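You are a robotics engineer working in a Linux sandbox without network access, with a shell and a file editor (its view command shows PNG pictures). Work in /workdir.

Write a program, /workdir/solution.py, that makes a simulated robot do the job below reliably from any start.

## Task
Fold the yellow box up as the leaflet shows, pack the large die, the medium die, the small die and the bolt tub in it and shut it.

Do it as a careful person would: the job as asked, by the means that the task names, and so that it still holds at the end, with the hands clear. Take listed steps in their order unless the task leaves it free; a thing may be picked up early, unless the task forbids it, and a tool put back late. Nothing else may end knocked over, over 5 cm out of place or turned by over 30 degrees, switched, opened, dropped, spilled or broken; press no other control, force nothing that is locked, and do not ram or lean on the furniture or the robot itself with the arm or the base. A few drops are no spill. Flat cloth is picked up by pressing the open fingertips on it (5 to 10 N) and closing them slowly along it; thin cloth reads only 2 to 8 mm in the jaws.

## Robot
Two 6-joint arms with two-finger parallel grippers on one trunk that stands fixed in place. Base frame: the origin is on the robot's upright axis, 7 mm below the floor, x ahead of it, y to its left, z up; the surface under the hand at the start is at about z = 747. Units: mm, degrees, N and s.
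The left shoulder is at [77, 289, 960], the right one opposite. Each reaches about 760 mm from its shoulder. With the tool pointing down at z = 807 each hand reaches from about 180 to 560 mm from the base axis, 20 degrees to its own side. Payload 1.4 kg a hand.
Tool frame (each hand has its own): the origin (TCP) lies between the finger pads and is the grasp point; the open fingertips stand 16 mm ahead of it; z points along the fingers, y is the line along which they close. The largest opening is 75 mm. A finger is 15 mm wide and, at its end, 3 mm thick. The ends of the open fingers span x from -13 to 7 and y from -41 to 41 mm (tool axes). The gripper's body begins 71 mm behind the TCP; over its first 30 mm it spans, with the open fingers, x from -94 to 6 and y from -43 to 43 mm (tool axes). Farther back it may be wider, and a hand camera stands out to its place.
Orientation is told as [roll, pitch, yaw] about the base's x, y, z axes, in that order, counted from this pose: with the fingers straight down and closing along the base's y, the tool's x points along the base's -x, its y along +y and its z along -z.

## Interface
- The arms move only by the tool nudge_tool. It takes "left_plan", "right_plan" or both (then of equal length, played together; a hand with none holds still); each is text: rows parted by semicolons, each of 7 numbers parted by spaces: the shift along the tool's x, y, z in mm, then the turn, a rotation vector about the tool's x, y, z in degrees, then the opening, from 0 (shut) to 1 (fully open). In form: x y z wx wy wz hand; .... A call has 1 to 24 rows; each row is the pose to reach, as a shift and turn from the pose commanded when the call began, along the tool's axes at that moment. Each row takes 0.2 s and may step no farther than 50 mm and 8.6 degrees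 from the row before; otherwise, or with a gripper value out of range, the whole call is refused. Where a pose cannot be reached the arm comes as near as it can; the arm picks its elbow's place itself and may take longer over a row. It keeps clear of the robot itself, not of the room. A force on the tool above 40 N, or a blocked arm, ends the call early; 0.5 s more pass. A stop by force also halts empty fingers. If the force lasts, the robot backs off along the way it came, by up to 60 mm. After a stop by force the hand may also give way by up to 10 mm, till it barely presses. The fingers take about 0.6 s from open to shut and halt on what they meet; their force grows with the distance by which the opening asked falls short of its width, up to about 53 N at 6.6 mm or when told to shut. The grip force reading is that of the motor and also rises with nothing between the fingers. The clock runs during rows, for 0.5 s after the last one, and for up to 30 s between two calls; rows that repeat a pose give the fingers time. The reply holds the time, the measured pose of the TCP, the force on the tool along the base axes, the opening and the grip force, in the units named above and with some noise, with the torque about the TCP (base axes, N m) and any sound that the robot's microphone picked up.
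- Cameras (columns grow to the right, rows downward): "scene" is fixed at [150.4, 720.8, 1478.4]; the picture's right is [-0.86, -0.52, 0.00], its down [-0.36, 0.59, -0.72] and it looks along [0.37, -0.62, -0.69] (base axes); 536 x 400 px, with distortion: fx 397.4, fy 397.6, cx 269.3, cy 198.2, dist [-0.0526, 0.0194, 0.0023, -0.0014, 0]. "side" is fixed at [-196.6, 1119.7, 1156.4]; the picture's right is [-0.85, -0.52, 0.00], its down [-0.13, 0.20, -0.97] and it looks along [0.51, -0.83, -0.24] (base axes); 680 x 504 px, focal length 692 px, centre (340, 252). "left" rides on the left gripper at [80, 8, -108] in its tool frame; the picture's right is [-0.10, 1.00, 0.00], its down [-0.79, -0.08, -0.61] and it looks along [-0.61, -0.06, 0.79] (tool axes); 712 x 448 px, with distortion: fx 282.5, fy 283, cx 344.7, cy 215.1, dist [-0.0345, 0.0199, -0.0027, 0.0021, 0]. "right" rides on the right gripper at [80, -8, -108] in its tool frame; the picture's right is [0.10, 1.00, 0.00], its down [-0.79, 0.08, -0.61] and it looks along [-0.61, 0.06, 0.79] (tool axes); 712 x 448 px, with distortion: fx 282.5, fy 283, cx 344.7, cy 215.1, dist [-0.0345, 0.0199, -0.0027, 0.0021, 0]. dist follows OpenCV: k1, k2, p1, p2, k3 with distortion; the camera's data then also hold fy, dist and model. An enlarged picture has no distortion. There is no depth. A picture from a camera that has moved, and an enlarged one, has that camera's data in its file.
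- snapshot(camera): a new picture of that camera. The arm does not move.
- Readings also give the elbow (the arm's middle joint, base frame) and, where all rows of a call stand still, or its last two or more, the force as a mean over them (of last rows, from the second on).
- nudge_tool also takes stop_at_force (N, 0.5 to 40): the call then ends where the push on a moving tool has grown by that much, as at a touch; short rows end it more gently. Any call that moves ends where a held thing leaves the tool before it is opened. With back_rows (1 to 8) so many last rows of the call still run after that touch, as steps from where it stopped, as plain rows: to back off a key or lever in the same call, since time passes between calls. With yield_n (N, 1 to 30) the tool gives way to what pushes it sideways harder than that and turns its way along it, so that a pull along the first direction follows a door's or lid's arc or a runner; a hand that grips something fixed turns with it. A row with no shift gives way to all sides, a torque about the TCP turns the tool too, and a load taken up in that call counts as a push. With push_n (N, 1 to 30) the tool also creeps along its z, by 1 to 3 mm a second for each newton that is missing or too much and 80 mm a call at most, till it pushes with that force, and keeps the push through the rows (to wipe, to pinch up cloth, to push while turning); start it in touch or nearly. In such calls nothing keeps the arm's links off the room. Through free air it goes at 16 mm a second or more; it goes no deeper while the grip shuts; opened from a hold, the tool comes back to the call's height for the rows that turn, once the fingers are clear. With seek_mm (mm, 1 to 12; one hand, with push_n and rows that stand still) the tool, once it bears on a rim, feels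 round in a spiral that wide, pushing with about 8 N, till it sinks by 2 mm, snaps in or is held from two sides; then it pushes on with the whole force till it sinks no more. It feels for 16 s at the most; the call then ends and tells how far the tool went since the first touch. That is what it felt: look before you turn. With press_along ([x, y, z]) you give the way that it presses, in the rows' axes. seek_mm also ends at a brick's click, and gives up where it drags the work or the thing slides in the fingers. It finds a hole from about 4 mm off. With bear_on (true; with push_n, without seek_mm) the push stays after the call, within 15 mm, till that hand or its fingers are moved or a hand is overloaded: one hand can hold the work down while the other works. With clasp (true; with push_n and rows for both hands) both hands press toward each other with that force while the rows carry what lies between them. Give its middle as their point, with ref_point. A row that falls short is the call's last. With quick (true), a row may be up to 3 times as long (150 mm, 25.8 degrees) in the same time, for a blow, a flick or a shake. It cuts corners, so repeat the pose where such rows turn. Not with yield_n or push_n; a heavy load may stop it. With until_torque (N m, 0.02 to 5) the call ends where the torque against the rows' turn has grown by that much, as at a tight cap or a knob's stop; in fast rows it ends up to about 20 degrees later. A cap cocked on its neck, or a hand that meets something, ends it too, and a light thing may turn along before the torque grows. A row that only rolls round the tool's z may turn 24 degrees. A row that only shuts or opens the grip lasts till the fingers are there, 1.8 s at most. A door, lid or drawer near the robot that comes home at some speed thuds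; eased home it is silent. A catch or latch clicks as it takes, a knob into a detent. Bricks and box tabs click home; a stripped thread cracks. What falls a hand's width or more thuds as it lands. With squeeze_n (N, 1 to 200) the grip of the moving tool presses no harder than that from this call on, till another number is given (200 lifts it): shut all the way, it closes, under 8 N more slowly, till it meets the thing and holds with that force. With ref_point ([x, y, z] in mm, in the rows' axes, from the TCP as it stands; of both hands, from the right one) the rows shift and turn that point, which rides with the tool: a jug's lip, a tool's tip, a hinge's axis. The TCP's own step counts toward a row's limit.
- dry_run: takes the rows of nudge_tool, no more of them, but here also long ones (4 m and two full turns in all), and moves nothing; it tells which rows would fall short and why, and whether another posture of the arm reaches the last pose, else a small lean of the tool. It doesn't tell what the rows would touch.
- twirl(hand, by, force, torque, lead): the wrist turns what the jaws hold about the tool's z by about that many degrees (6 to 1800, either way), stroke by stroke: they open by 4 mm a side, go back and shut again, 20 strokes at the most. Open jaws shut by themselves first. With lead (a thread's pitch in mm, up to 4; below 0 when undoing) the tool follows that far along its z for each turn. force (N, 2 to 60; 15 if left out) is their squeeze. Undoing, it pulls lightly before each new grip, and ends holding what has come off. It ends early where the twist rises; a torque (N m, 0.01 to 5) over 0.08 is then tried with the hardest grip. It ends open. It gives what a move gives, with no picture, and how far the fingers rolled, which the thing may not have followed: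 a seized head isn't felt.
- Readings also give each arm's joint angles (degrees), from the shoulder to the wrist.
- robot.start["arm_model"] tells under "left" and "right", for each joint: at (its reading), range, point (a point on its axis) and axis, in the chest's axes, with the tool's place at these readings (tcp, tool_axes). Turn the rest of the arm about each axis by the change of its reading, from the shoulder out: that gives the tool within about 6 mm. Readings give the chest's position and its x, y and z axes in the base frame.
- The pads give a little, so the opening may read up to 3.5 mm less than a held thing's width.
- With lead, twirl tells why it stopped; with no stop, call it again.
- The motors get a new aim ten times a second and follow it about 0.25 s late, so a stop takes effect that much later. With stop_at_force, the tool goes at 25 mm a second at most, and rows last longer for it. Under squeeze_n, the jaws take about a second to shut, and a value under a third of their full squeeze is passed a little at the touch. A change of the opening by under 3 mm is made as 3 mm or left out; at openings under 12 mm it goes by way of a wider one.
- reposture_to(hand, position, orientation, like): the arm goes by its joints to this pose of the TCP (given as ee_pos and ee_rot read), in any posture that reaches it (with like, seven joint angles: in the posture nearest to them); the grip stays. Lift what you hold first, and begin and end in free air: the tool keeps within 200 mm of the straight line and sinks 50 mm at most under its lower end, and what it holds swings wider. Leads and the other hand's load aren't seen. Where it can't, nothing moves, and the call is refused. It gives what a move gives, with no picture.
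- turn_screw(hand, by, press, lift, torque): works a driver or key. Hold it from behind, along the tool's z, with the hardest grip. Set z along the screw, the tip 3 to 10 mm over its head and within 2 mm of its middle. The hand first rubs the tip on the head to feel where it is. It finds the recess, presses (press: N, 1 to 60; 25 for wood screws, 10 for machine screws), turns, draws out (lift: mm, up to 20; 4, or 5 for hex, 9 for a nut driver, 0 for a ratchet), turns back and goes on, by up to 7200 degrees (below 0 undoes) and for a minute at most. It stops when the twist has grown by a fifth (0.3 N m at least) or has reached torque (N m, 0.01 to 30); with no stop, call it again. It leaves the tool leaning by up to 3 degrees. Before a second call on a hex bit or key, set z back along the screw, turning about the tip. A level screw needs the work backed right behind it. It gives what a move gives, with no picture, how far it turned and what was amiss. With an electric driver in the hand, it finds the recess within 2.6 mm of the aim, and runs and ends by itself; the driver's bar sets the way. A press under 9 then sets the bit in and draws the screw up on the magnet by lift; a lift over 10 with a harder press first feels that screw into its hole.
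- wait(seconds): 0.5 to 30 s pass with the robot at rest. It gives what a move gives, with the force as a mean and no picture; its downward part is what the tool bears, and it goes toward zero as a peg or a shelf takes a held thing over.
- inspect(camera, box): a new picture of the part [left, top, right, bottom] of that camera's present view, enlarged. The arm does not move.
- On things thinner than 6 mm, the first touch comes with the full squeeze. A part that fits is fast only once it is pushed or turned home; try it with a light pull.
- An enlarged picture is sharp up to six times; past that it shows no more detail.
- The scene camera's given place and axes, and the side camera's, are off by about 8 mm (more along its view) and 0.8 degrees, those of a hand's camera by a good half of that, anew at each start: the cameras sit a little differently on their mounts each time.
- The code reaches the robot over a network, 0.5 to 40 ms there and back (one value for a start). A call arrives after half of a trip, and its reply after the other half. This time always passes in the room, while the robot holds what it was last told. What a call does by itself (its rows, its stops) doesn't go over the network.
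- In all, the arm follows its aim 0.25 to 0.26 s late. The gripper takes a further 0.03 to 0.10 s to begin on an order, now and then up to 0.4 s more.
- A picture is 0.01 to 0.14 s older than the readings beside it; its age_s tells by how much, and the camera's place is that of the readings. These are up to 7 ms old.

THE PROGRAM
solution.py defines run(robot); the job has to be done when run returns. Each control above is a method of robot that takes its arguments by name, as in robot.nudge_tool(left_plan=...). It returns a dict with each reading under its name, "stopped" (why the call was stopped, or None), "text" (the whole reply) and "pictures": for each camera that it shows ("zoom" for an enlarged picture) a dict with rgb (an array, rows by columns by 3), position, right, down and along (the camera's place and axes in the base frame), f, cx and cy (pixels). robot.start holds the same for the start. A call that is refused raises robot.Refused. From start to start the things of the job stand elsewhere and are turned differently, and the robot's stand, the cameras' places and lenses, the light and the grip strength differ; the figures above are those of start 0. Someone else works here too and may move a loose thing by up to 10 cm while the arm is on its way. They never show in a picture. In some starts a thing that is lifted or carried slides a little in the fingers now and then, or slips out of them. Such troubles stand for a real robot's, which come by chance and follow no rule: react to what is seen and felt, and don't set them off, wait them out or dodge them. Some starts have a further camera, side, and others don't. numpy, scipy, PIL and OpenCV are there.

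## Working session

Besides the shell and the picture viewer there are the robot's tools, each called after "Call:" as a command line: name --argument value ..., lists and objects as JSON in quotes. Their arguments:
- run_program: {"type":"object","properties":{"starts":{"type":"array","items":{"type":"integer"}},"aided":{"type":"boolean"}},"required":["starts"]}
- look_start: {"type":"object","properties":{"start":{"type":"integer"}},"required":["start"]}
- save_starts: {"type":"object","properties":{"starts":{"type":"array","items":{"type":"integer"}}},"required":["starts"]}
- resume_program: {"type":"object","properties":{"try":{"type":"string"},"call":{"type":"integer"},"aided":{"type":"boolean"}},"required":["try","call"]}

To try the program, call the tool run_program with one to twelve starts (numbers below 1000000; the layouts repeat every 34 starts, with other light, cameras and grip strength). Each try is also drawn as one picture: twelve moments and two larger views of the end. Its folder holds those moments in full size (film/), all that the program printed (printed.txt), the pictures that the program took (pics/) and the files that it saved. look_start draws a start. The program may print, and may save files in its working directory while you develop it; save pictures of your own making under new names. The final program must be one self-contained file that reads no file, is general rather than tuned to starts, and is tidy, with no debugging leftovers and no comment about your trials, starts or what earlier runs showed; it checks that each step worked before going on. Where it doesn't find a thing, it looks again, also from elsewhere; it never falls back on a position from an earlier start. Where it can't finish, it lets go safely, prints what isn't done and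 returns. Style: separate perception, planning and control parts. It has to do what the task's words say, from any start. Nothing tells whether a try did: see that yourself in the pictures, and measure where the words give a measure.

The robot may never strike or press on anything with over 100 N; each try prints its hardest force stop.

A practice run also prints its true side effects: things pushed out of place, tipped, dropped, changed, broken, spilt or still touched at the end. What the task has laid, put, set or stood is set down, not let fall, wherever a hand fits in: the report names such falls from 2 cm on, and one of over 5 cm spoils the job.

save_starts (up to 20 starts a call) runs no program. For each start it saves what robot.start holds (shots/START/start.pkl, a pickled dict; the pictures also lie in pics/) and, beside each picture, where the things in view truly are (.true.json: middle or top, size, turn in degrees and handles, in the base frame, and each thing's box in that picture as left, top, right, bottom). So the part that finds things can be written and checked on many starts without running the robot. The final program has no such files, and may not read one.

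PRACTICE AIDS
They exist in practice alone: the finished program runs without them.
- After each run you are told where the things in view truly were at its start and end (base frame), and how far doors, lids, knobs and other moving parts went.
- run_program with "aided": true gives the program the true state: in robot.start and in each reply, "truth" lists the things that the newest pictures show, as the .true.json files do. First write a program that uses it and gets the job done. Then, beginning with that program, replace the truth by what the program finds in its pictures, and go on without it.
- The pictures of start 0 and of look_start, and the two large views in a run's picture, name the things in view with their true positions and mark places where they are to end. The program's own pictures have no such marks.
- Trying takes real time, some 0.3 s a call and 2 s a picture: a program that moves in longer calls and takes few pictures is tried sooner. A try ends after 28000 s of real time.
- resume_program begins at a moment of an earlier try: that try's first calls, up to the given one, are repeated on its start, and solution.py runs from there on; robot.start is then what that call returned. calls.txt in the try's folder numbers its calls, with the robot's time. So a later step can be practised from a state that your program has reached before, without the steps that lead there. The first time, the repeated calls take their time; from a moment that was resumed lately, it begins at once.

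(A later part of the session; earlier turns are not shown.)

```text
start 650: the program ran to its end; ended at 1779 s after 888 calls; force stops 0; side effects: none; picture: runs/161_start650/film.png
truly, at the start (base frame, mm): yellow box middle [429.0, 81.0, 745.0], turned 18.0 degrees; large die middle [612.0, -105.0, 760.0], turned 111.0 degrees; yellow box inside top [428.0, 82.0, 747.0], turned 18.0 degrees; medium die middle [350.0, -98.0, 759.0], turned 103.0 degrees; small die middle [351.0, -180.0, 758.0], turned -103.0 degrees; bolt tub middle [507.0, -184.0, 759.0], turned -66.0 degrees; yellow box left back ear middle [294.0, 137.0, 745.0], turned to 0.0 degrees (shut 90.0, open 0.0); yellow box left side middle [324.0, 46.0, 745.0], turned to -0.0 degrees (shut 90.0, open 0.0); yellow box back wall middle [399.0, 172.0, 745.0], turned to -0.0 degrees (shut 90.0, open 0.0); yellow box left lid wing middle [275.0, 230.0, 745.0], turned to 0.0 degrees (shut 90.0, open 0.0); yellow box left front ear middle [354.0, -46.0, 745.0], turned to -0.0 degrees (shut 90.0, open 0.0); yellow box lid middle [371.0, 258.0, 745.0], turned to 0.0 degrees (shut 90.0, open 0.0); yellow box front wall middle [459.0, -10.0, 745.0], turned to -0.0 degrees (shut 90.0, open 0.0); yellow box right back ear middle [504.0, 206.0, 745.0], turned to 0.0 degrees (shut 90.0, open 0.0); yellow box inner wall middle [476.0, -62.0, 745.0], turned to -0.0 degrees (shut 90.0, open 0.0); yellow box wall top middle [467.0, -36.0, 745.0], turned to -0.0 degrees (shut 90.0, open 0.0)
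truly, at the end (base frame, mm): yellow box middle [362.0, 34.0, 745.0], turned 9.0 degrees; large die middle [393.0, 64.0, 763.0], turned 151.0 degrees; yellow box inside top [362.0, 36.0, 747.0], turned 9.0 degrees; medium die middle [319.0, 54.0, 762.0], turned 171.0 degrees; small die middle [402.0, 15.0, 761.0], turned -4.0 degrees; bolt tub middle [328.0, 9.0, 762.0], turned -66.0 degrees; yellow box right back ear middle [410.0, 111.0, 770.0], turned to 90.5 degrees (shut 90.0, open 0.0); yellow box back wall middle [351.0, 106.0, 770.0], turned to 88.0 degrees (shut 90.0, open 0.0); caddy middle [431.0, 670.0, 757.0], turned -89.0 degrees; yellow box left back ear middle [292.0, 92.0, 770.0], turned to 90.5 degrees (shut 90.0, open 0.0); die box leaflet middle [715.0, 238.0, 877.0], turned -92.0 degrees; yellow box lid middle [361.0, 41.0, 790.0], turned to 94.8 degrees (shut 90.0, open 0.0); yellow box right lid wing middle [441.0, 52.0, 772.0], turned to 96.4 degrees (shut 90.0, open 0.0); yellow box right side middle [448.0, 49.0, 770.0], turned to 89.7 degrees (shut 90.0, open 0.0); yellow box left front ear middle [317.0, -42.0, 770.0], turned to 89.6 degrees (shut 90.0, open 0.0); yellow box left lid wing middle [283.0, 26.0, 772.0], turned to 96.2 degrees (shut 90.0, open 0.0)
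truly, parts that move: yellow box left back ear turns from 90 (shut) to 0 (open) degrees: 0 at the start, -21.8 to 165.5 on the way, 90.5 at the end; yellow box left side turns from 90 (shut) to 0 (open) degrees: -0 at the start, -0 to 146.4 on the way, 89.7 at the end; yellow box back wall turns from 90 (shut) to 0 (open) degrees: -0 at the start, -1.4 to 90.7 on the way, 88 at the end; yellow box left lid wing turns from 90 (shut) to 0 (open) degrees: 0 at the start, 0 to 164.4 on the way, 96.2 at the end; yellow box left front ear turns from 90 (shut) to 0 (open) degrees: -0 at the start, -21.7 to 159.5 on the way, 89.6 at the end; yellow box lid turns from 90 (shut) to 0 (open) degrees: 0 at the start, -0.2 to 94.8 on the way, 94.8 at the end; yellow box front wall turns from 90 (shut) to 0 (open) degrees: -0 at the start, -5.4 to 90.6 on the way, 89.4 at the end; yellow box right back ear turns from 90 (shut) to 0 (open) degrees: 0 at the start, -28.6 to 164.8 on the way, 90.5 at the end
The box is folded, packed and shut.

start 652: the program ran to its end; ended at 1926 s after 962 calls; force stops 0; side effects: none; picture: runs/161_start652/film.png
truly, at the start (base frame, mm): yellow box middle [364.0, 117.0, 736.0], turned 26.0 degrees; large die middle [669.0, 3.0, 751.0], turned 122.0 degrees; yellow box inside top [363.0, 118.0, 737.0], turned 26.0 degrees; medium die middle [488.0, -173.0, 749.0], turned 60.0 degrees; small die middle [444.0, -103.0, 748.0], turned 62.0 degrees; bolt tub middle [593.0, -31.0, 750.0], turned 22.0 degrees; yellow box left side middle [264.0, 68.0, 736.0], turned to 0.0 degrees (shut 90.0, open 0.0); yellow box left back ear middle [223.0, 154.0, 736.0], turned to 0.0 degrees (shut 90.0, open 0.0); yellow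 box back wall middle [321.0, 203.0, 736.0], turned to -0.0 degrees (shut 90.0, open 0.0); yellow box left front ear middle [308.0, -19.0, 736.0], turned to -0.0 degrees (shut 90.0, open 0.0); yellow box left lid wing middle [190.0, 242.0, 736.0], turned to 0.0 degrees (shut 90.0, open 0.0); yellow box front wall middle [406.0, 31.0, 736.0], turned to -0.0 degrees (shut 90.0, open 0.0); yellow box lid middle [281.0, 284.0, 736.0], turned to 0.0 degrees (shut 90.0, open 0.0); yellow box wall top middle [418.0, 6.0, 736.0], turned to -0.0 degrees (shut 90.0, open 0.0); yellow box inner wall middle [430.0, -18.0, 736.0], turned to 0.0 degrees (shut 90.0, open 0.0); yellow box right side middle [463.0, 166.0, 736.0], turned to 0.0 degrees (shut 90.0, open 0.0)
truly, at the end (base frame, mm): yellow box middle [434.0, 13.0, 736.0], turned 10.0 degrees; large die middle [465.0, 48.0, 754.0], turned 102.0 degrees; yellow box inside top [434.0, 15.0, 737.0], turned 10.0 degrees; medium die middle [391.0, 33.0, 752.0], turned 31.0 degrees; small die middle [400.0, -13.0, 751.0], turned -129.0 degrees; bolt tub middle [472.0, -4.0, 753.0], turned 81.0 degrees; caddy middle [57.0, 533.0, 747.0], turned -51.0 degrees; die box leaflet middle [553.0, 330.0, 867.0], turned -61.0 degrees; yellow box left back ear middle [363.0, 70.0, 760.0], turned to 89.4 degrees (shut 90.0, open 0.0); yellow box back wall middle [421.0, 85.0, 760.0], turned to 87.5 degrees (shut 90.0, open 0.0); caddy leaflet middle [227.0, 787.0, 867.0], turned -51.0 degrees; yellow box left front ear middle [389.0, -64.0, 760.0], turned to 89.6 degrees (shut 90.0, open 0.0); yellow box right back ear middle [481.0, 91.0, 760.0], turned to 89.4 degrees (shut 90.0, open 0.0); yellow box wall top middle [446.0, -54.0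, 784.0], turned to 90.1 degrees (shut 90.0, open 0.0); yellow box front wall middle [446.0, -58.0, 760.0], turned to 89.4 degrees (shut 90.0, open 0.0); yellow box inner wall middle [445.0, -51.0, 760.0], turned to 89.0 degrees (shut 90.0, open 0.0)
truly, parts that move: yellow box left side turns from 90 (shut) to 0 (open) degrees: 0 at the start, 0 to 144.5 on the way, 89.7 at the end; yellow box left back ear turns from 90 (shut) to 0 (open) degrees: 0 at the start, -21.4 to 164.9 on the way, 89.4 at the end; yellow box back wall turns from 90 (shut) to 0 (open) degrees: -0 at the start, -3.1 to 90.6 on the way, 87.5 at the end; yellow box left front ear turns from 90 (shut) to 0 (open) degrees: -0 at the start, -21.4 to 160 on the way, 89.6 at the end; yellow box left lid wing turns from 90 (shut) to 0 (open) degrees: 0 at the start, 0 to 163.1 on the way, 93.8 at the end; yellow box front wall turns from 90 (shut) to 0 (open) degrees: -0 at the start, -6.4 to 90.6 on the way, 89.4 at the end; yellow box lid turns from 90 (shut) to 0 (open) degrees: 0 at the start, 0 to 94.4 on the way, 94.4 at the end; yellow box wall top turns from 90 (shut) to 0 (open) degrees: -0 at the start, -0.3 to 98.4 on the way, 90.1 at the end
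The box is folded, packed and shut.

start 654: the program ran to its end; ended at 1479 s after 768 calls; force stops 0; side effects: none; picture: runs/161_start654/film.png
truly, at the start (base frame, mm): yellow box middle [466.0, 101.0, 732.0], turned 26.0 degrees; large die middle [678.0, -170.0, 747.0], turned -24.0 degrees; yellow box inside top [465.0, 103.0, 733.0], turned 26.0 degrees; medium die middle [441.0, -220.0, 745.0], turned 43.0 degrees; small die middle [528.0, -248.0, 744.0], turned 37.0 degrees; bolt tub middle [569.0, -174.0, 746.0], turned -102.0 degrees; yellow box left back ear middle [324.0, 138.0, 732.0], turned to 0.0 degrees (shut 90.0, open 0.0); yellow box left side middle [366.0, 52.0, 732.0], turned to 0.0 degrees (shut 90.0, open 0.0); yellow box left lid wing middle [292.0, 227.0, 732.0], turned to 0.0 degrees (shut 90.0, open 0.0); yellow box back wall middle [423.0, 187.0, 732.0], turned to -0.0 degrees (shut 90.0, open 0.0); yellow box left front ear middle [409.0, -35.0, 732.0], turned to -0.0 degrees (shut 90.0, open 0.0); yellow box lid middle [383.0, 268.0, 732.0], turned to -0.0 degrees (shut 90.0, open 0.0); yellow box front wall middle [508.0, 15.0, 732.0], turned to -0.0 degrees (shut 90.0, open 0.0); yellow box wall top middle [520.0, -9.0, 732.0], turned to -0.0 degrees (shut 90.0, open 0.0); yellow box right back ear middle [522.0, 235.0, 732.0], turned to 0.0 degrees (shut 90.0, open 0.0); yellow box inner wall middle [532.0, -34.0, 732.0], turned to -0.0 degrees (shut 90.0, open 0.0)
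truly, at the end (base frame, mm): yellow box middle [435.0, -31.0, 732.0], turned 19.0 degrees; large die middle [458.0, 2.0, 750.0], turned 46.0 degrees; yellow box inside top [434.0, -30.0, 733.0], turned 19.0 degrees; medium die middle [390.0, -18.0, 748.0], turned -28.0 degrees; small die middle [476.0, -45.0, 747.0], turned 154.0 degrees; bolt tub middle [407.0, -72.0, 749.0], turned 8.0 degrees; yellow box left front ear middle [402.0, -115.0, 756.0], turned to 89.6 degrees (shut 90.0, open 0.0); yellow box left side middle [353.0, -59.0, 756.0], turned to 89.7 degrees (shut 90.0, open 0.0); yellow box wall top middle [457.0, -96.0, 780.0], turned to 90.3 degrees (shut 90.0, open 0.0); yellow box left lid wing middle [357.0, -53.0, 759.0], turned to 94.1 degrees (shut 90.0, open 0.0); yellow box front wall middle [458.0, -99.0, 756.0], turned to 89.4 degrees (shut 90.0, open 0.0); yellow box inner wall middle [455.0, -93.0, 756.0], turned to 88.8 degrees (shut 90.0, open 0.0); yellow box lid flap middle [454.0, -88.0, 755.0], turned to 85.2 degrees (shut 90.0, open 0.0); caddy middle [528.0, 608.0, 743.0], turned -90.0 degrees; yellow box back wall middle [411.0, 37.0, 756.0], turned to 87.6 degrees (shut 90.0, open 0.0); yellow box left back ear middle [356.0, 14.0, 756.0], turned to 90.7 degrees (shut 90.0, open 0.0)
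truly, parts that move: yellow box left back ear turns from 90 (shut) to 0 (open) degrees: 0 at the start, -15.5 to 164.8 on the way, 90.7 at the end; yellow box left side turns from 90 (shut) to 0 (open) degrees: 0 at the start, 0 to 143.2 on the way, 89.7 at the end; yellow box left lid wing turns from 90 (shut) to 0 (open) degrees: 0 at the start, 0 to 161.6 on the way, 94.1 at the end; yellow box back wall turns from 90 (shut) to 0 (open) degrees: -0 at the start, -5.1 to 90.6 on the way, 87.6 at the end; yellow box left front ear turns from 90 (shut) to 0 (open) degrees: -0 at the start, -15.4 to 158.9 on the way, 89.6 at the end; yellow box lid turns from 90 (shut) to 0 (open) degrees: -0 at the start, -0.6 to 94.5 on the way, 94.5 at the end; yellow box front wall turns from 90 (shut) to 0 (open) degrees: -0 at the start, -6.7 to 90.5 on the way, 89.4 at the end; yellow box wall top turns from 90 (shut) to 0 (open) degrees: -0 at the start, -0.2 to 97.7 on the way, 90.3 at the end
The box is folded, packed and shut.

start 655: the program ran to its end; ended at 1918 s after 927 calls; force stops 0; side effects: none; picture: runs/161_start655/film.png
truly, at the start (base frame, mm): yellow box middle [479.0, 133.0, 732.0], turned -6.0 degrees; large die middle [534.0, -87.0, 747.0], turned 179.0 degrees; yellow box inside top [479.0, 134.0, 733.0], turned -6.0 degrees; medium die middle [631.0, -113.0, 745.0], turned -131.0 degrees; small die middle [438.0, -178.0, 744.0], turned 42.0 degrees; bolt tub middle [515.0, -175.0, 746.0], turned -110.0 degrees; yellow box left side middle [368.0, 144.0, 732.0], turned to -0.0 degrees (shut 90.0, open 0.0); yellow box left back ear middle [378.0, 238.0, 732.0], turned to 0.0 degrees (shut 90.0, open 0.0); yellow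 box left front ear middle [359.0, 47.0, 732.0], turned to -0.0 degrees (shut 90.0, open 0.0); yellow box back wall middle [488.0, 228.0, 732.0], turned to -0.0 degrees (shut 90.0, open 0.0); yellow box front wall middle [469.0, 37.0, 732.0], turned to -0.0 degrees (shut 90.0, open 0.0); yellow box wall top middle [466.0, 10.0, 732.0], turned to -0.0 degrees (shut 90.0, open 0.0); yellow box inner wall middle [464.0, -17.0, 732.0], turned to 0.0 degrees (shut 90.0, open 0.0); yellow box left lid wing middle [398.0, 331.0, 732.0], turned to 0.0 degrees (shut 90.0, open 0.0); yellow box lid middle [497.0, 318.0, 732.0], turned to -0.0 degrees (shut 90.0, open 0.0); yellow box right side middle [589.0, 122.0, 732.0], turned to 0.0 degrees (shut 90.0, open 0.0)
truly, at the end (base frame, mm): yellow box middle [441.0, -231.0, 732.0], turned 7.0 degrees; large die middle [397.0, -197.0, 750.0], turned -156.0 degrees; yellow box inside top [441.0, -229.0, 733.0], turned 7.0 degrees; medium die middle [459.0, -182.0, 748.0], turned -90.0 degrees; small die middle [400.0, -241.0, 747.0], turned 143.0 degrees; bolt tub middle [472.0, -233.0, 749.0], turned -18.0 degrees; yellow box left front ear middle [392.0, -306.0, 756.0], turned to 89.6 degrees (shut 90.0, open 0.0); yellow box left side middle [355.0, -241.0, 756.0], turned to 89.2 degrees (shut 90.0, open 0.0); yellow box wall top middle [450.0, -299.0, 780.0], turned to 90.6 degrees (shut 90.0, open 0.0); yellow box front wall middle [450.0, -302.0, 756.0], turned to 89.4 degrees (shut 90.0, open 0.0); yellow box inner wall middle [449.0, -295.0, 756.0], turned to 88.5 degrees (shut 90.0, open 0.0); yellow box left lid wing middle [341.0, -123.0, 836.0], turned to 77.4 degrees (shut 90.0, open 0.0); yellow box left back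 ear middle [373.0, -170.0, 756.0], turned to 89.4 degrees (shut 90.0, open 0.0); yellow box right front ear middle [507.0, -291.0, 756.0], turned to 89.6 degrees (shut 90.0, open 0.0); yellow box lid flap middle [422.0, -77.0, 905.0], turned to 43.3 degrees (shut 90.0, open 0.0); yellow box lid middle [424.0, -98.0, 826.0], turned to 20.3 degrees (shut 90.0, open 0.0)
truly, parts that move: yellow box left side turns from 90 (shut) to 0 (open) degrees: -0 at the start, -0 to 143.6 on the way, 89.2 at the end; yellow box left back ear turns from 90 (shut) to 0 (open) degrees: 0 at the start, -16.8 to 165 on the way, 89.4 at the end; yellow box left front ear turns from 90 (shut) to 0 (open) degrees: -0 at the start, -16.8 to 159.2 on the way, 89.6 at the end; yellow box back wall turns from 90 (shut) to 0 (open) degrees: -0 at the start, -1.4 to 90.9 on the way, 90.5 at the end; yellow box front wall turns from 90 (shut) to 0 (open) degrees: -0 at the start, -7.7 to 90.8 on the way, 89.4 at the end; yellow box wall top turns from 90 (shut) to 0 (open) degrees: -0 at the start, -0.2 to 97.3 on the way, 90.6 at the end; yellow box inner wall turns from 90 (shut) to 0 (open) degrees: 0 at the start, 0 to 108.6 on the way, 88.5 at the end; yellow box left lid wing turns from 90 (shut) to 0 (open) degrees: 0 at the start, 0 to 156.4 on the way, 77.4 at the end
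Trying again: something is in the left hand's way
Trying again: the flap does not go in
Trying again: the flap does not go in
Trying again: something is in the left hand's way
Trying again: something is in the left hand's way
Not done: shutting the box (the lid does not stay shut)

start 670: the program ran to its end; ended at 1730 s after 876 calls; force stops 1, the hardest at 43 N; side effects: none; picture: runs/161_start670/film.png
truly, at the start (base frame, mm): yellow box middle [337.0, 169.0, 749.0], turned 23.0 degrees; large die middle [322.0, -176.0, 764.0], turned -174.0 degrees; yellow box inside top [336.0, 171.0, 750.0], turned 23.0 degrees; medium die middle [511.0, -146.0, 762.0], turned -51.0 degrees; small die middle [408.0, -184.0, 761.0], turned -177.0 degrees; bolt tub middle [356.0, -98.0, 763.0], turned 108.0 degrees; yellow box left side middle [235.0, 126.0, 749.0], turned to -0.0 degrees (shut 90.0, open 0.0); yellow box front wall middle [374.0, 81.0, 749.0], turned to -0.0 degrees (shut 90.0, open 0.0); yellow box left front ear middle [273.0, 36.0, 749.0], turned to -0.0 degrees (shut 90.0, open 0.0); yellow box back wall middle [299.0, 257.0, 749.0], turned to -0.0 degrees (shut 90.0, open 0.0); yellow box wall top middle [385.0, 56.0, 749.0], turned to -0.0 degrees (shut 90.0, open 0.0); yellow box left back ear middle [198.0, 214.0, 749.0], turned to 0.0 degrees (shut 90.0, open 0.0); yellow box inner wall middle [396.0, 31.0, 749.0], turned to -0.0 degrees (shut 90.0, open 0.0); yellow box right side middle [438.0, 213.0, 749.0], turned to -0.0 degrees (shut 90.0, open 0.0); yellow box right front ear middle [476.0, 123.0, 749.0], turned to -0.0 degrees (shut 90.0, open 0.0); yellow box right back ear middle [401.0, 300.0, 749.0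], turned to 0.0 degrees (shut 90.0, open 0.0)
truly, at the end (base frame, mm): yellow box middle [368.0, 44.0, 749.0], turned 11.0 degrees; large die middle [326.0, 63.0, 767.0], turned 96.0 degrees; yellow box inside top [368.0, 46.0, 750.0], turned 11.0 degrees; medium die middle [397.0, 78.0, 765.0], turned 10.0 degrees; small die middle [405.0, 27.0, 764.0], turned -78.0 degrees; bolt tub middle [359.0, 18.0, 766.0], turned -113.0 degrees; caddy middle [344.0, 641.0, 760.0], turned -84.0 degrees; yellow box left back ear middle [297.0, 100.0, 773.0], turned to 89.4 degrees (shut 90.0, open 0.0); yellow box back wall middle [354.0, 116.0, 773.0], turned to 87.4 degrees (shut 90.0, open 0.0); yellow box left front ear middle [324.0, -34.0, 773.0], turned to 89.6 degrees (shut 90.0, open 0.0); yellow box right back ear middle [414.0, 123.0, 773.0], turned to 89.4 degrees (shut 90.0, open 0.0); yellow box wall top middle [381.0, -23.0, 797.0], turned to 88.8 degrees (shut 90.0, open 0.0); yellow box front wall middle [381.0, -26.0, 773.0], turned to 89.4 degrees (shut 90.0, open 0.0); yellow box inner wall middle [380.0, -19.0, 773.0], turned to 90.3 degrees (shut 90.0, open 0.0); yellow box lid flap middle [379.0, -15.0, 776.0], turned to 86.7 degrees (shut 90.0, open 0.0)
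truly, parts that move: yellow box left side turns from 90 (shut) to 0 (open) degrees: -0 at the start, -0 to 143.6 on the way, 89.7 at the end; yellow box front wall turns from 90 (shut) to 0 (open) degrees: -0 at the start, -2.3 to 90.6 on the way, 89.4 at the end; yellow box left front ear turns from 90 (shut) to 0 (open) degrees: -0 at the start, -15.6 to 159 on the way, 89.6 at the end; yellow box back wall turns from 90 (shut) to 0 (open) degrees: -0 at the start, -2.2 to 90.5 on the way, 87.4 at the end; yellow box wall top turns from 90 (shut) to 0 (open) degrees: -0 at the start, -0.3 to 97.6 on the way, 88.8 at the end; yellow box left back ear turns from 90 (shut) to 0 (open) degrees: 0 at the start, -15.6 to 164.5 on the way, 89.4 at the end; yellow box inner wall turns from 90 (shut) to 0 (open) degrees: -0 at the start, -1.6 to 108.9 on the way, 90.3 at the end; yellow box right side turns from 90 (shut) to 0 (open) degrees: -0 at the start, -0 to 147.6 on the way, 89.3 at the end
Trying again: stopped in row 6 (left hand): the force on the tool passed its limit at 43 N (the readings are from after the 
The box is folded, packed and shut.

start 673: the program ran to its end; ended at 1891 s after 925 calls; force stops 0; side effects: none; picture: runs/161_start673/film.png
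truly, at the start (base frame, mm): yellow box middle [471.0, 241.0, 739.0], turned 13.0 degrees; large die middle [434.0, -25.0, 754.0], turned 40.0 degrees; yellow box inside top [470.0, 243.0, 741.0], turned 13.0 degrees; medium die middle [684.0, 61.0, 753.0], turned -100.0 degrees; small die middle [568.0, -58.0, 752.0], turned 40.0 degrees; bolt tub middle [651.0, -70.0, 753.0], turned 147.0 degrees; yellow box left side middle [363.0, 217.0, 739.0], turned to 0.0 degrees (shut 90.0, open 0.0); yellow box left back ear middle [342.0, 310.0, 739.0], turned to 0.0 degrees (shut 90.0, open 0.0); yellow box back wall middle [450.0, 335.0, 739.0], turned to -0.0 degrees (shut 90.0, open 0.0); yellow box left front ear middle [384.0, 122.0, 739.0], turned to -0.0 degrees (shut 90.0, open 0.0); yellow box left lid wing middle [332.0, 404.0, 739.0], turned to 0.0 degrees (shut 90.0, open 0.0); yellow box front wall middle [491.0, 148.0, 739.0], turned to -0.0 degrees (shut 90.0, open 0.0); yellow box lid middle [430.0, 423.0, 739.0], turned to 0.0 degrees (shut 90.0, open 0.0); yellow box wall top middle [497.0, 121.0, 739.0], turned to -0.0 degrees (shut 90.0, open 0.0); yellow box right side middle [579.0, 266.0, 739.0], turned to 0.0 degrees (shut 90.0, open 0.0); yellow box right back ear middle [558.0, 358.0, 739.0], turned to 0.0 degrees (shut 90.0, open 0.0)
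truly, at the end (base frame, mm): yellow box middle [385.0, 63.0, 739.0], turned 0.0 degrees; large die middle [350.0, 91.0, 757.0], turned 98.0 degrees; yellow box inside top [385.0, 65.0, 741.0], turned 0.0 degrees; medium die middle [412.0, 92.0, 756.0], turned -99.0 degrees; small die middle [420.0, 35.0, 755.0], turned 97.0 degrees; bolt tub middle [348.0, 38.0, 756.0], turned -145.0 degrees; yellow box left back ear middle [326.0, 132.0, 763.0], turned to 90.3 degrees (shut 90.0, open 0.0); yellow box back wall middle [385.0, 136.0, 763.0], turned to 87.6 degrees (shut 90.0, open 0.0); yellow box right back ear middle [445.0, 131.0, 763.0], turned to 90.6 degrees (shut 90.0, open 0.0); yellow box left lid wing middle [305.0, 69.0, 767.0], turned to 96.6 degrees (shut 90.0, open 0.0); yellow box lid middle [385.0, 70.0, 785.0], turned to 94.5 degrees (shut 90.0, open 0.0); yellow box left side middle [298.0, 64.0, 763.0], turned to 89.7 degrees (shut 90.0, open 0.0); yellow box wall top middle [385.0, -5.0, 787.0], turned to 90.0 degrees (shut 90.0, open 0.0); yellow box right lid wing middle [466.0, 68.0, 767.0], turned to 93.8 degrees (shut 90.0, open 0.0); yellow box front wall middle [385.0, -8.0, 763.0], turned to 89.4 degrees (shut 90.0, open 0.0); yellow box right side middle [472.0, 63.0, 763.0], turned to 89.7 degrees (shut 90.0, open 0.0)
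truly, parts that move: yellow box left side turns from 90 (shut) to 0 (open) degrees: 0 at the start, 0 to 143.8 on the way, 89.7 at the end; yellow box left back ear turns from 90 (shut) to 0 (open) degrees: 0 at the start, -16.1 to 164.3 on the way, 90.3 at the end; yellow box back wall turns from 90 (shut) to 0 (open) degrees: -0 at the start, -0.8 to 90.7 on the way, 87.6 at the end; yellow box left front ear turns from 90 (shut) to 0 (open) degrees: -0 at the start, -16 to 158.9 on the way, 89.6 at the end; yellow box left lid wing turns from 90 (shut) to 0 (open) degrees: 0 at the start, 0 to 164.8 on the way, 96.6 at the end; yellow box front wall turns from 90 (shut) to 0 (open) degrees: -0 at the start, -7.3 to 90.5 on the way, 89.4 at the end; yellow box lid turns from 90 (shut) to 0 (open) degrees: 0 at the start, -1.1 to 94.5 on the way, 94.5 at the end; yellow box wall top turns from 90 (shut) to 0 (open) degrees: -0 at the start, -0.3 to 97.7 on the way, 90 at the end
Trying again: the large die is not where it was
Trying again: the medium die is not in the hand
Trying again: the medium die is not where it was
The box is folded, packed and shut.

start 674: the program ran to its end; ended at 1864 s after 848 calls; force stops 0; side effects: none; picture: runs/161_start674/film.png
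truly, at the start (base frame, mm): yellow box middle [526.0, 179.0, 741.0], turned 41.0 degrees; large die middle [613.0, -53.0, 756.0], turned -25.0 degrees; yellow box inside top [525.0, 180.0, 743.0], turned 41.0 degrees; medium die middle [535.0, -61.0, 755.0], turned 155.0 degrees; small die middle [538.0, -178.0, 754.0], turned -81.0 degrees; bolt tub middle [649.0, -158.0, 755.0], turned -115.0 degrees; yellow box left back ear middle [380.0, 179.0, 741.0], turned to 0.0 degrees (shut 90.0, open 0.0); yellow box left lid wing middle [326.0, 257.0, 741.0], turned to 0.0 degrees (shut 90.0, open 0.0); yellow box left side middle [442.0, 107.0, 741.0], turned to 0.0 degrees (shut 90.0, open 0.0); yellow box back wall middle [463.0, 252.0, 741.0], turned to -0.0 degrees (shut 90.0, open 0.0); yellow box lid middle [404.0, 320.0, 741.0], turned to -0.0 degrees (shut 90.0, open 0.0); yellow box left front ear middle [506.0, 33.0, 741.0], turned to -0.0 degrees (shut 90.0, open 0.0); yellow box lid flap middle [348.0, 385.0, 741.0], turned to 0.0 degrees (shut 90.0, open 0.0); yellow box front wall middle [588.0, 107.0, 741.0], turned to -0.0 degrees (shut 90.0, open 0.0); yellow box wall top middle [606.0, 86.0, 741.0], turned to -0.0 degrees (shut 90.0, open 0.0); yellow box right back ear middle [547.0, 323.0, 741.0], turned to 0.0 degrees (shut 90.0, open 0.0)
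truly, at the end (base frame, mm): yellow box middle [423.0, 0.0, 741.0], turned 30.0 degrees; large die middle [437.0, 44.0, 759.0], turned 16.0 degrees; yellow box inside top [422.0, 1.0, 743.0], turned 30.0 degrees; medium die middle [373.0, 6.0, 758.0], turned -166.0 degrees; small die middle [464.0, 0.0, 757.0], turned -70.0 degrees; bolt tub middle [403.0, -39.0, 758.0], turned -17.0 degrees; yellow box left front ear middle [407.0, -88.0, 766.0], turned to 89.6 degrees (shut 90.0, open 0.0); yellow box back wall middle [386.0, 62.0, 766.0], turned to 87.6 degrees (shut 90.0, open 0.0); yellow box right back ear middle [440.0, 89.0, 766.0], turned to 89.6 degrees (shut 90.0, open 0.0); yellow box left side middle [348.0, -44.0, 766.0], turned to 89.7 degrees (shut 90.0, open 0.0); yellow box left lid wing middle [350.0, -37.0, 769.0], turned to 93.9 degrees (shut 90.0, open 0.0); yellow box left back ear middle [337.0, 29.0, 766.0], turned to 89.8 degrees (shut 90.0, open 0.0); yellow box wall top middle [457.0, -60.0, 790.0], turned to 89.6 degrees (shut 90.0, open 0.0); yellow box front wall middle [459.0, -62.0, 766.0], turned to 89.4 degrees (shut 90.0, open 0.0); yellow box inner wall middle [455.0, -56.0, 766.0], turned to 89.6 degrees (shut 90.0, open 0.0); yellow box lid flap middle [453.0, -52.0, 765.0], turned to 85.0 degrees (shut 90.0, open 0.0)
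truly, parts that move: yellow box left back ear turns from 90 (shut) to 0 (open) degrees: 0 at the start, -19.5 to 164.5 on the way, 89.8 at the end; yellow box left lid wing turns from 90 (shut) to 0 (open) degrees: 0 at the start, 0 to 163 on the way, 93.9 at the end; yellow box left side turns from 90 (shut) to 0 (open) degrees: 0 at the start, 0 to 144 on the way, 89.7 at the end; yellow box back wall turns from 90 (shut) to 0 (open) degrees: -0 at the start, -1.5 to 90.7 on the way, 87.6 at the end; yellow box lid turns from 90 (shut) to 0 (open) degrees: -0 at the start, -0.6 to 94.7 on the way, 94.7 at the end; yellow box left front ear turns from 90 (shut) to 0 (open) degrees: -0 at the start, -19.5 to 159.7 on the way, 89.6 at the end; yellow box lid flap turns from 90 (shut) to 0 (open) degrees: 0 at the start, 0 to 113.6 on the way, 85 at the end; yellow box front wall turns from 90 (shut) to 0 (open) degrees: -0 at the start, -5.1 to 90.7 on the way, 89.4 at the end
Trying again: the large die is not in the hand
Trying again: the bolt tub is not where it was
The box is folded, packed and shut.

start 676: the program ran to its end; ended at 1836 s after 818 calls; force stops 0; side effects: none; picture: runs/161_start676/film.png
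truly, at the start (base frame, mm): yellow box middle [488.0, 130.0, 736.0], turned -17.0 degrees; large die middle [714.0, -158.0, 751.0], turned -37.0 degrees; yellow box inside top [489.0, 131.0, 738.0], turned -17.0 degrees; medium die middle [484.0, -130.0, 750.0], turned 119.0 degrees; small die middle [469.0, -244.0, 749.0], turned 165.0 degrees; bolt tub middle [647.0, -46.0, 750.0], turned 62.0 degrees; yellow box left front ear middle [354.0, 70.0, 736.0], turned to -0.0 degrees (shut 90.0, open 0.0); yellow box left side middle [383.0, 163.0, 736.0], turned to -0.0 degrees (shut 90.0, open 0.0); yellow box front wall middle [459.0, 38.0, 736.0], turned to -0.0 degrees (shut 90.0, open 0.0); yellow box wall top middle [451.0, 12.0, 736.0], turned to -0.0 degrees (shut 90.0, open 0.0); yellow box inner wall middle [443.0, -13.0, 736.0], turned to 0.0 degrees (shut 90.0, open 0.0); yellow box left back ear middle [411.0, 254.0, 736.0], turned to 0.0 degrees (shut 90.0, open 0.0); yellow box back wall middle [517.0, 221.0, 736.0], turned to -0.0 degrees (shut 90.0, open 0.0); yellow box right front ear middle [564.0, 4.0, 736.0], turned to -0.0 degrees (shut 90.0, open 0.0); yellow box right side middle [594.0, 97.0, 736.0], turned to 0.0 degrees (shut 90.0, open 0.0); yellow box left lid wing middle [449.0, 340.0, 736.0], turned to 0.0 degrees (shut 90.0, open 0.0)
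truly, at the end (base frame, mm): yellow box middle [427.0, -34.0, 736.0], turned 19.0 degrees; large die middle [450.0, 0.0, 754.0], turned 30.0 degrees; yellow box inside top [426.0, -33.0, 738.0], turned 19.0 degrees; medium die middle [380.0, -20.0, 753.0], turned 141.0 degrees; small die middle [466.0, -45.0, 752.0], turned -85.0 degrees; bolt tub middle [398.0, -72.0, 753.0], turned 140.0 degrees; yellow box left front ear middle [395.0, -118.0, 760.0], turned to 89.6 degrees (shut 90.0, open 0.0); yellow box left side middle [345.0, -63.0, 760.0], turned to 89.7 degrees (shut 90.0, open 0.0); yellow box wall top middle [450.0, -99.0, 784.0], turned to 90.4 degrees (shut 90.0, open 0.0); yellow box left lid wing middle [350.0, -56.0, 764.0], turned to 96.3 degrees (shut 90.0, open 0.0); yellow box front wall middle [451.0, -102.0, 760.0], turned to 89.4 degrees (shut 90.0, open 0.0); yellow box inner wall middle [448.0, -95.0, 761.0], turned to 88.8 degrees (shut 90.0, open 0.0); yellow box lid flap middle [447.0, -91.0, 760.0], turned to 85.3 degrees (shut 90.0, open 0.0); yellow box lid middle [425.0, -28.0, 782.0], turned to 94.4 degrees (shut 90.0, open 0.0); yellow box back wall middle [403.0, 34.0, 760.0], turned to 87.7 degrees (shut 90.0, open 0.0); yellow box left back ear middle [348.0, 10.0, 760.0], turned to 90.9 degrees (shut 90.0, open 0.0)
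truly, parts that move: yellow box left front ear turns from 90 (shut) to 0 (open) degrees: -0 at the start, -25.4 to 159 on the way, 89.6 at the end; yellow box left side turns from 90 (shut) to 0 (open) degrees: -0 at the start, -0 to 145.5 on the way, 89.7 at the end; yellow box front wall turns from 90 (shut) to 0 (open) degrees: -0 at the start, -5.9 to 90.5 on the way, 89.4 at the end; yellow box wall top turns from 90 (shut) to 0 (open) degrees: -0 at the start, -0.3 to 97.6 on the way, 90.4 at the end; yellow box inner wall turns from 90 (shut) to 0 (open) degrees: 0 at the start, 0 to 105.1 on the way, 88.8 at the end; yellow box left back ear turns from 90 (shut) to 0 (open) degrees: 0 at the start, -25.4 to 164.2 on the way, 90.9 at the end; yellow box back wall turns from 90 (shut) to 0 (open) degrees: -0 at the start, -5.1 to 90.7 on the way, 87.7 at the end; yellow box right front ear turns from 90 (shut) to 0 (open) degrees: -0 at the start, -18 to 154.1 on the way, 89.6 at the end
The box is folded, packed and shut.

start 677: the program ran to its end; ended at 1547 s after 820 calls; force stops 0; side effects: none; picture: runs/161_start677/film.png
truly, at the start (base frame, mm): yellow box middle [331.0, 141.0, 737.0], turned 0.0 degrees; large die middle [454.0, -107.0, 752.0], turned -169.0 degrees; yellow box inside top [331.0, 143.0, 739.0], turned 0.0 degrees; medium die middle [327.0, -73.0, 751.0], turned -84.0 degrees; small die middle [530.0, -96.0, 750.0], turned 163.0 degrees; bolt tub middle [391.0, -125.0, 751.0], turned -3.0 degrees; yellow box front wall middle [332.0, 45.0, 737.0], turned to -0.0 degrees (shut 90.0, open 0.0); yellow box wall top middle [332.0, 18.0, 737.0], turned to -0.0 degrees (shut 90.0, open 0.0); yellow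 box left side middle [221.0, 141.0, 737.0], turned to -0.0 degrees (shut 90.0, open 0.0); yellow box left front ear middle [221.0, 43.0, 737.0], turned to -0.0 degrees (shut 90.0, open 0.0); yellow box inner wall middle [332.0, -9.0, 737.0], turned to 0.0 degrees (shut 90.0, open 0.0); yellow box right side middle [442.0, 142.0, 737.0], turned to 0.0 degrees (shut 90.0, open 0.0); yellow box back wall middle [331.0, 237.0, 737.0], turned to -0.0 degrees (shut 90.0, open 0.0); yellow box right front ear middle [442.0, 44.0, 737.0], turned to -0.0 degrees (shut 90.0, open 0.0); yellow box left back ear middle [220.0, 236.0, 737.0], turned to 0.0 degrees (shut 90.0, open 0.0); yellow box right back ear middle [441.0, 237.0, 737.0], turned to 0.0 degrees (shut 90.0, open 0.0)
truly, at the end (base frame, mm): yellow box middle [423.0, 23.0, 737.0], turned 21.0 degrees; large die middle [379.0, 34.0, 755.0], turned 161.0 degrees; yellow box inside top [423.0, 24.0, 739.0], turned 21.0 degrees; medium die middle [464.0, 14.0, 754.0], turned -85.0 degrees; small die middle [444.0, 59.0, 753.0], turned -127.0 degrees; bolt tub middle [395.0, -13.0, 754.0], turned 17.0 degrees; caddy middle [374.0, 664.0, 749.0], turned -86.0 degrees; yellow box back wall middle [397.0, 90.0, 761.0], turned to 87.6 degrees (shut 90.0, open 0.0); yellow box right back ear middle [454.0, 108.0, 761.0], turned to 89.4 degrees (shut 90.0, open 0.0); yellow box left back ear middle [343.0, 65.0, 761.0], turned to 89.4 degrees (shut 90.0, open 0.0); yellow box left front ear middle [395.0, -62.0, 761.0], turned to 89.6 degrees (shut 90.0, open 0.0); die box leaflet middle [671.0, 223.0, 868.0], turned -85.0 degrees; yellow box lid middle [421.0, 29.0, 782.0], turned to 94.9 degrees (shut 90.0, open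 0.0); yellow box right lid wing middle [496.0, 56.0, 764.0], turned to 97.7 degrees (shut 90.0, open 0.0); yellow box left side middle [343.0, -8.0, 761.0], turned to 90.2 degrees (shut 90.0, open 0.0); yellow box right side middle [504.0, 54.0, 761.0], turned to 89.7 degrees (shut 90.0, open 0.0)
truly, parts that move: yellow box front wall turns from 90 (shut) to 0 (open) degrees: -0 at the start, -3 to 90.5 on the way, 89.4 at the end; yellow box wall top turns from 90 (shut) to 0 (open) degrees: -0 at the start, -0.3 to 97.7 on the way, 86.3 at the end; yellow box left side turns from 90 (shut) to 0 (open) degrees: -0 at the start, -0 to 141.8 on the way, 90.2 at the end; yellow box left front ear turns from 90 (shut) to 0 (open) degrees: -0 at the start, -12.5 to 159.5 on the way, 89.6 at the end; yellow box inner wall turns from 90 (shut) to 0 (open) degrees: 0 at the start, 0 to 101.1 on the way, 92.8 at the end; yellow box right side turns from 90 (shut) to 0 (open) degrees: 0 at the start, 0 to 147.1 on the way, 89.7 at the end; yellow box back wall turns from 90 (shut) to 0 (open) degrees: -0 at the start, -0.9 to 90.6 on the way, 87.6 at the end; yellow box right front ear turns from 90 (shut) to 0 (open) degrees: -0 at the start, -23.9 to 140.6 on the way, 89.6 at the end
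The box is folded, packed and shut.
```

```bash
cd /workdir; for r in runs/161*; do echo $r $(grep -o "\['scene.*\] \[" $r/dev.txt | head -1) $(tail -1 $r/dev.txt); grep -E "PRINT|Error" $r/dev.txt | tail -7 | cut -c7-120; done
```

```text
runs/161_start647 ['scene'] [ END #804 t=1808 wall 2153
#802 The box is folded, packed and shut.
runs/161_start648 ['scene'] [ END #847 t=1868 wall 2196
#710 Trying again: something is in the right hand's way
#845 The box is folded, packed and shut.
runs/161_start649 ['scene'] [ END #720 t=1467 wall 1649
#717 The box is folded, packed and shut.
runs/161_start650 ['scene', 'side'] [ END #888 t=1779 wall 2073
#886 The box is folded, packed and shut.
runs/161_start652 ['scene', 'side'] [ END #962 t=1926 wall 2264
#960 The box is folded, packed and shut.
runs/161_start654 ['scene', 'side'] [ END #768 t=1479 wall 1751
#766 The box is folded, packed and shut.
runs/161_start655 ['scene'] [ END #927 t=1918 wall 2316
#720 Trying again: something is in the left hand's way
#775 Trying again: the flap does not go in
#836 Trying again: the flap does not go in
#904 Trying again: something is in the left hand's way
#921 Trying again: something is in the left hand's way
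#921 Not done: shutting the box (the lid does not stay shut)
runs/161_start670 ['scene', 'side'] [ END #876 t=1730 wall 2197
#860 Trying again: stopped in row 6 (left hand): the force on the tool passed its limit at 43 N (the readings are 
#875 The box is folded, packed and shut.
runs/161_start673 ['scene', 'side'] [ END #925 t=1891 wall 2176
#700 Trying again: the large die is not where it was
#771 Trying again: the medium die is not in the hand
#805 Trying again: the medium die is not where it was
#923 The box is folded, packed and shut.
runs/161_start674 ['scene'] [ END #848 t=1864 wall 2087
#693 Trying again: the large die is not in the hand
#773 Trying again: the bolt tub is not where it was
#846 The box is folded, packed and shut.
runs/161_start676 ['scene'] [ END #818 t=1836 wall 2044
#816 The box is folded, packed and shut.
runs/161_start677 ['scene', 'side'] [ END #820 t=1547 wall 1842
#818 The box is folded, packed and shut.
```

```bash
cd /workdir && ls runs | tail -14 && tail -60 runs/161_start655/dev.txt | cut -c1-200
```

```text
160_start642
160_start660
161_start647
161_start648
161_start649
161_start650
161_start652
161_start654
161_start655
161_start670
161_start673
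161_start674
161_start676
161_start677
  examined#731 front=90 top=90 inner=90 back=45 lid=23 flap=47 ns=90 nfe=90 nbe=88 nw=82 fs=90 ffe=90 fbe=91 fw=98
#731 t=1526 shut -
   settle#738 l [10.1, 7.5, 3.2, 1.0]
  see#741 (303,-125,-27) lid=78 agree 0.02/2 moved 187/26 TRUE lid=33 flap=51 SEEN lid=78 flap=47 POSE OFF 154.7/25.1
   tucked#744 tip [ -4.1 -47.4  73.4] dev [-4.1 -3.4  0.4] op 0.0 lid=24 flap=83 nw=79
   lowered#746 tip [ 0.3  0.5 81.7] dev [ 0.3  7.8 17.6] op 0.0 lid=32 flap=82
   lowered#748 tip [-0.2 -0.5 79.9] dev [-0.2  6.8 15.8] op 0.0 lid=35 flap=82
  see#752 (322,-127,-32) lid=77 agree 0.04/4 moved 175/31 TRUE lid=24 flap=52 SEEN lid=77 flap=47 POSE OFF 139.1/30.2
   tucked#756 tip [ -2.1 -36.   76. ] dev [-2.1  3.   3. ] op 0.0 lid=24 flap=52 nw=79
   lowered#758 tip [ 0.1  2.5 79.8] dev [ 0.1  9.9 15.6] op 0.0 lid=31
   lowered#760 tip [-0.2  2.1 78.3] dev [-0.2  9.4 14.2] op 0.0 lid=32
  see#764 (307,-118,-31) lid=73 agree 0.04/3 moved 179/31 TRUE lid=24 SEEN lid=73 POSE OFF 146.7/29.9
   tucked#769 tip [ -1.6 -31.5  76. ] dev [-1.6  2.5  3. ] op 0.0 lid=24 flap=43 nw=79 fw=96
   lowered#771 tip [-0.1 -0.2 77.8] dev [-0.1  7.1 13.6] op 0.0 lid=37 fw=90
   lowered#773 tip [-0.9 -1.7 75.3] dev [-0.9  5.7 11.1] op 0.0 lid=41 fw=90
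PRINT #775 Trying again: the flap does not go in
  see#786 (432,-43,0) back=88 lid=40 agree 0.53/376 moved 50/1 TRUE back=47 lid=20 flap=40 fw=93 SEEN back=88 lid=40 flap=46 fw=98 POSE OFF 5.0/0.3
  examined#786 front=90 top=90 inner=90 back=90 lid=38 flap=40 ns=90 nfe=90 nbe=86 nw=81 fs=90 ffe=90 fbe=92 fw=107 WAS flap=46 fw=98
#786 t=1629 shut -
  see#797 (296,-184,-25) lid=78 agree 0.07/6 moved 196/25 TRUE lid=32 fw=93 SEEN lid=78 fw=107 POSE OFF 161.2/24.7
   tucked#803 tip [ -2.8 -47.1  72.7] dev [-2.8 -3.1 -0.4] op 0.0 lid=28 flap=48 fw=93
   lowered#805 tip [-0.4 -0.8 79.3] dev [-0.4  6.5 15.2] op 0.0 lid=33 flap=58 fw=93
   lowered#807 tip [-0.7 -1.1 78. ] dev [-0.7  6.2 13.8] op 0.0 lid=34 flap=60 fw=93
  see#811 (296,-183,-30) lid=68 agree 0.07/7 moved 196/30 TRUE lid=25 fw=93 SEEN lid=68 fw=107 POSE OFF 160.6/30.3
   settle#815 r [4.5, 6.5, 3.8, 0.8]
   tucked#816 tip [ -4.1 -37.7  71.7] dev [-4.1  1.3 -1.3] op 0.0 lid=26 flap=42 fw=92
   lowered#818 tip [-1.6 -0.2 75.3] dev [-1.6  7.2 11.1] op 0.0 lid=37 fw=88
   lowered#820 tip [-1.9 -1.1 72.9] dev [-1.9  6.2  8.7] op 0.0 lid=40 fw=88
  see#824 (297,-180,-30) lid=65 agree 0.05/5 moved 192/30 TRUE lid=24 fw=90 SEEN lid=65 fw=107 POSE OFF 157.6/30.5
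   tucked#829 tip [ -2.4 -31.3  75.5] dev [-2.4  2.7  2.5] op 0.0 lid=24 fw=86
   lowered#831 tip [-3.5  4.2 70.7] dev [-3.5 11.6  6.6] op 0.0 lid=35 fw=81
   lowered#833 tip [-3.7  3.7 69.2] dev [-3.7 11.   5. ] op 0.0 lid=37 fw=81
PRINT #836 Trying again: the flap does not go in
  see#847 (410,-110,8) back=91 lid=39 agree 0.42/252 moved 71/8 TRUE back=47 lid=20 nbe=89 fw=84 SEEN back=91 lid=39 nbe=85 fw=107 POSE OFF 4.9/0.3
  examined#847 front=90 top=90 inner=90 back=91 lid=39 flap=41 ns=90 nfe=90 nbe=85 nw=80 fs=90 ffe=90 fbe=92 fw=107
#847 t=1742 shut -
   settle#856 l [12.0, 11.1, 4.0, 2.1, 1.7]
  see#859 (277,-232,30) lid=71 agree 0.07/8 moved 180/22 TRUE lid=27 nbe=90 fw=84 SEEN lid=71 nbe=85 fw=108 POSE OFF 151.8/21.5
   tucked#862 tip [ -2.8 -39.1  72.9] dev [-2.8  4.9 -0.2] op 0.0 lid=28 fw=83
   lowered#864 tip [-3.2 -6.4 78.7] dev [-3.2  0.9 14.6] op 0.0 lid=37 fw=82
   lowered#866 tip [-3.7 -7.7 76.3] dev [-3.7 -0.4 12.1] op 0.0 lid=41 fw=83
  see#870 (272,-241,30) lid=73 agree 0.06/7 moved 191/22 TRUE lid=26 nbe=89 fw=84 SEEN lid=73 nbe=85 fw=108 POSE OFF 162.0/21.3
   tucked#875 tip [ -3.  -33.6  75.3] dev [-3.   5.4  2.3] op 0.0 back=86 lid=26 fw=84
   lowered#877 tip [-3.7  0.  71.5] dev [-3.7  7.4  7.4] op 0.0 lid=35 fw=79
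   lowered#879 tip [-3.9 -0.  70.1] dev [-3.9  7.3  5.9] op 0.0 lid=36 fw=79
  see#883 (272,-239,30) lid=60 agree 0.09/12 moved 189/22 TRUE lid=24 nbe=89 fw=81 SEEN lid=60 nbe=85 fw=107 POSE OFF 160.8/21.3
   tucked#887 tip [ -3.3 -28.8  73.3] dev [-3.3  5.2  0.3] op 0.0 back=86 lid=24 fw=81
   lowered#889 tip [-4.2 13.1 52.5] dev [ -4.2  20.4 -11.7] op 0.0 lid=21 fw=81
   home#893 tip [ 0.3 -9.2 50.1] dev [ 0.3 17.7  3.6] op 0.0 lid=21 fw=81
  see#899 (422,-193,8) back=54 lid=22 agree 0.55/237 moved 84/0 TRUE flap=40 nw=79 SEEN flap=88 nw=92
#899 t=1834 shut -
   settle#904 l [41.3, 38.3]
PRINT #904 Trying again: something is in the left hand's way
  see#915 (431,-213,4) back=44 lid=21 agree 0.78/430 moved 22/5 TRUE flap=42 nbe=89 SEEN flap=93 nbe=85
  examined#915 front=90 top=90 inner=90 back=45 lid=20 flap=42 ns=90 nfe=90 nbe=86 nw=80 fs=90 ffe=90 fbe=91 fw=81 WAS flap=93
#915 t=1879 shut -
   settle#921 l [39.2, 37.7]
PRINT #921 Trying again: something is in the left hand's way
PRINT #921 Not done: shutting the box (the lid does not stay shut)
END #927 t=1918 wall 2316
```

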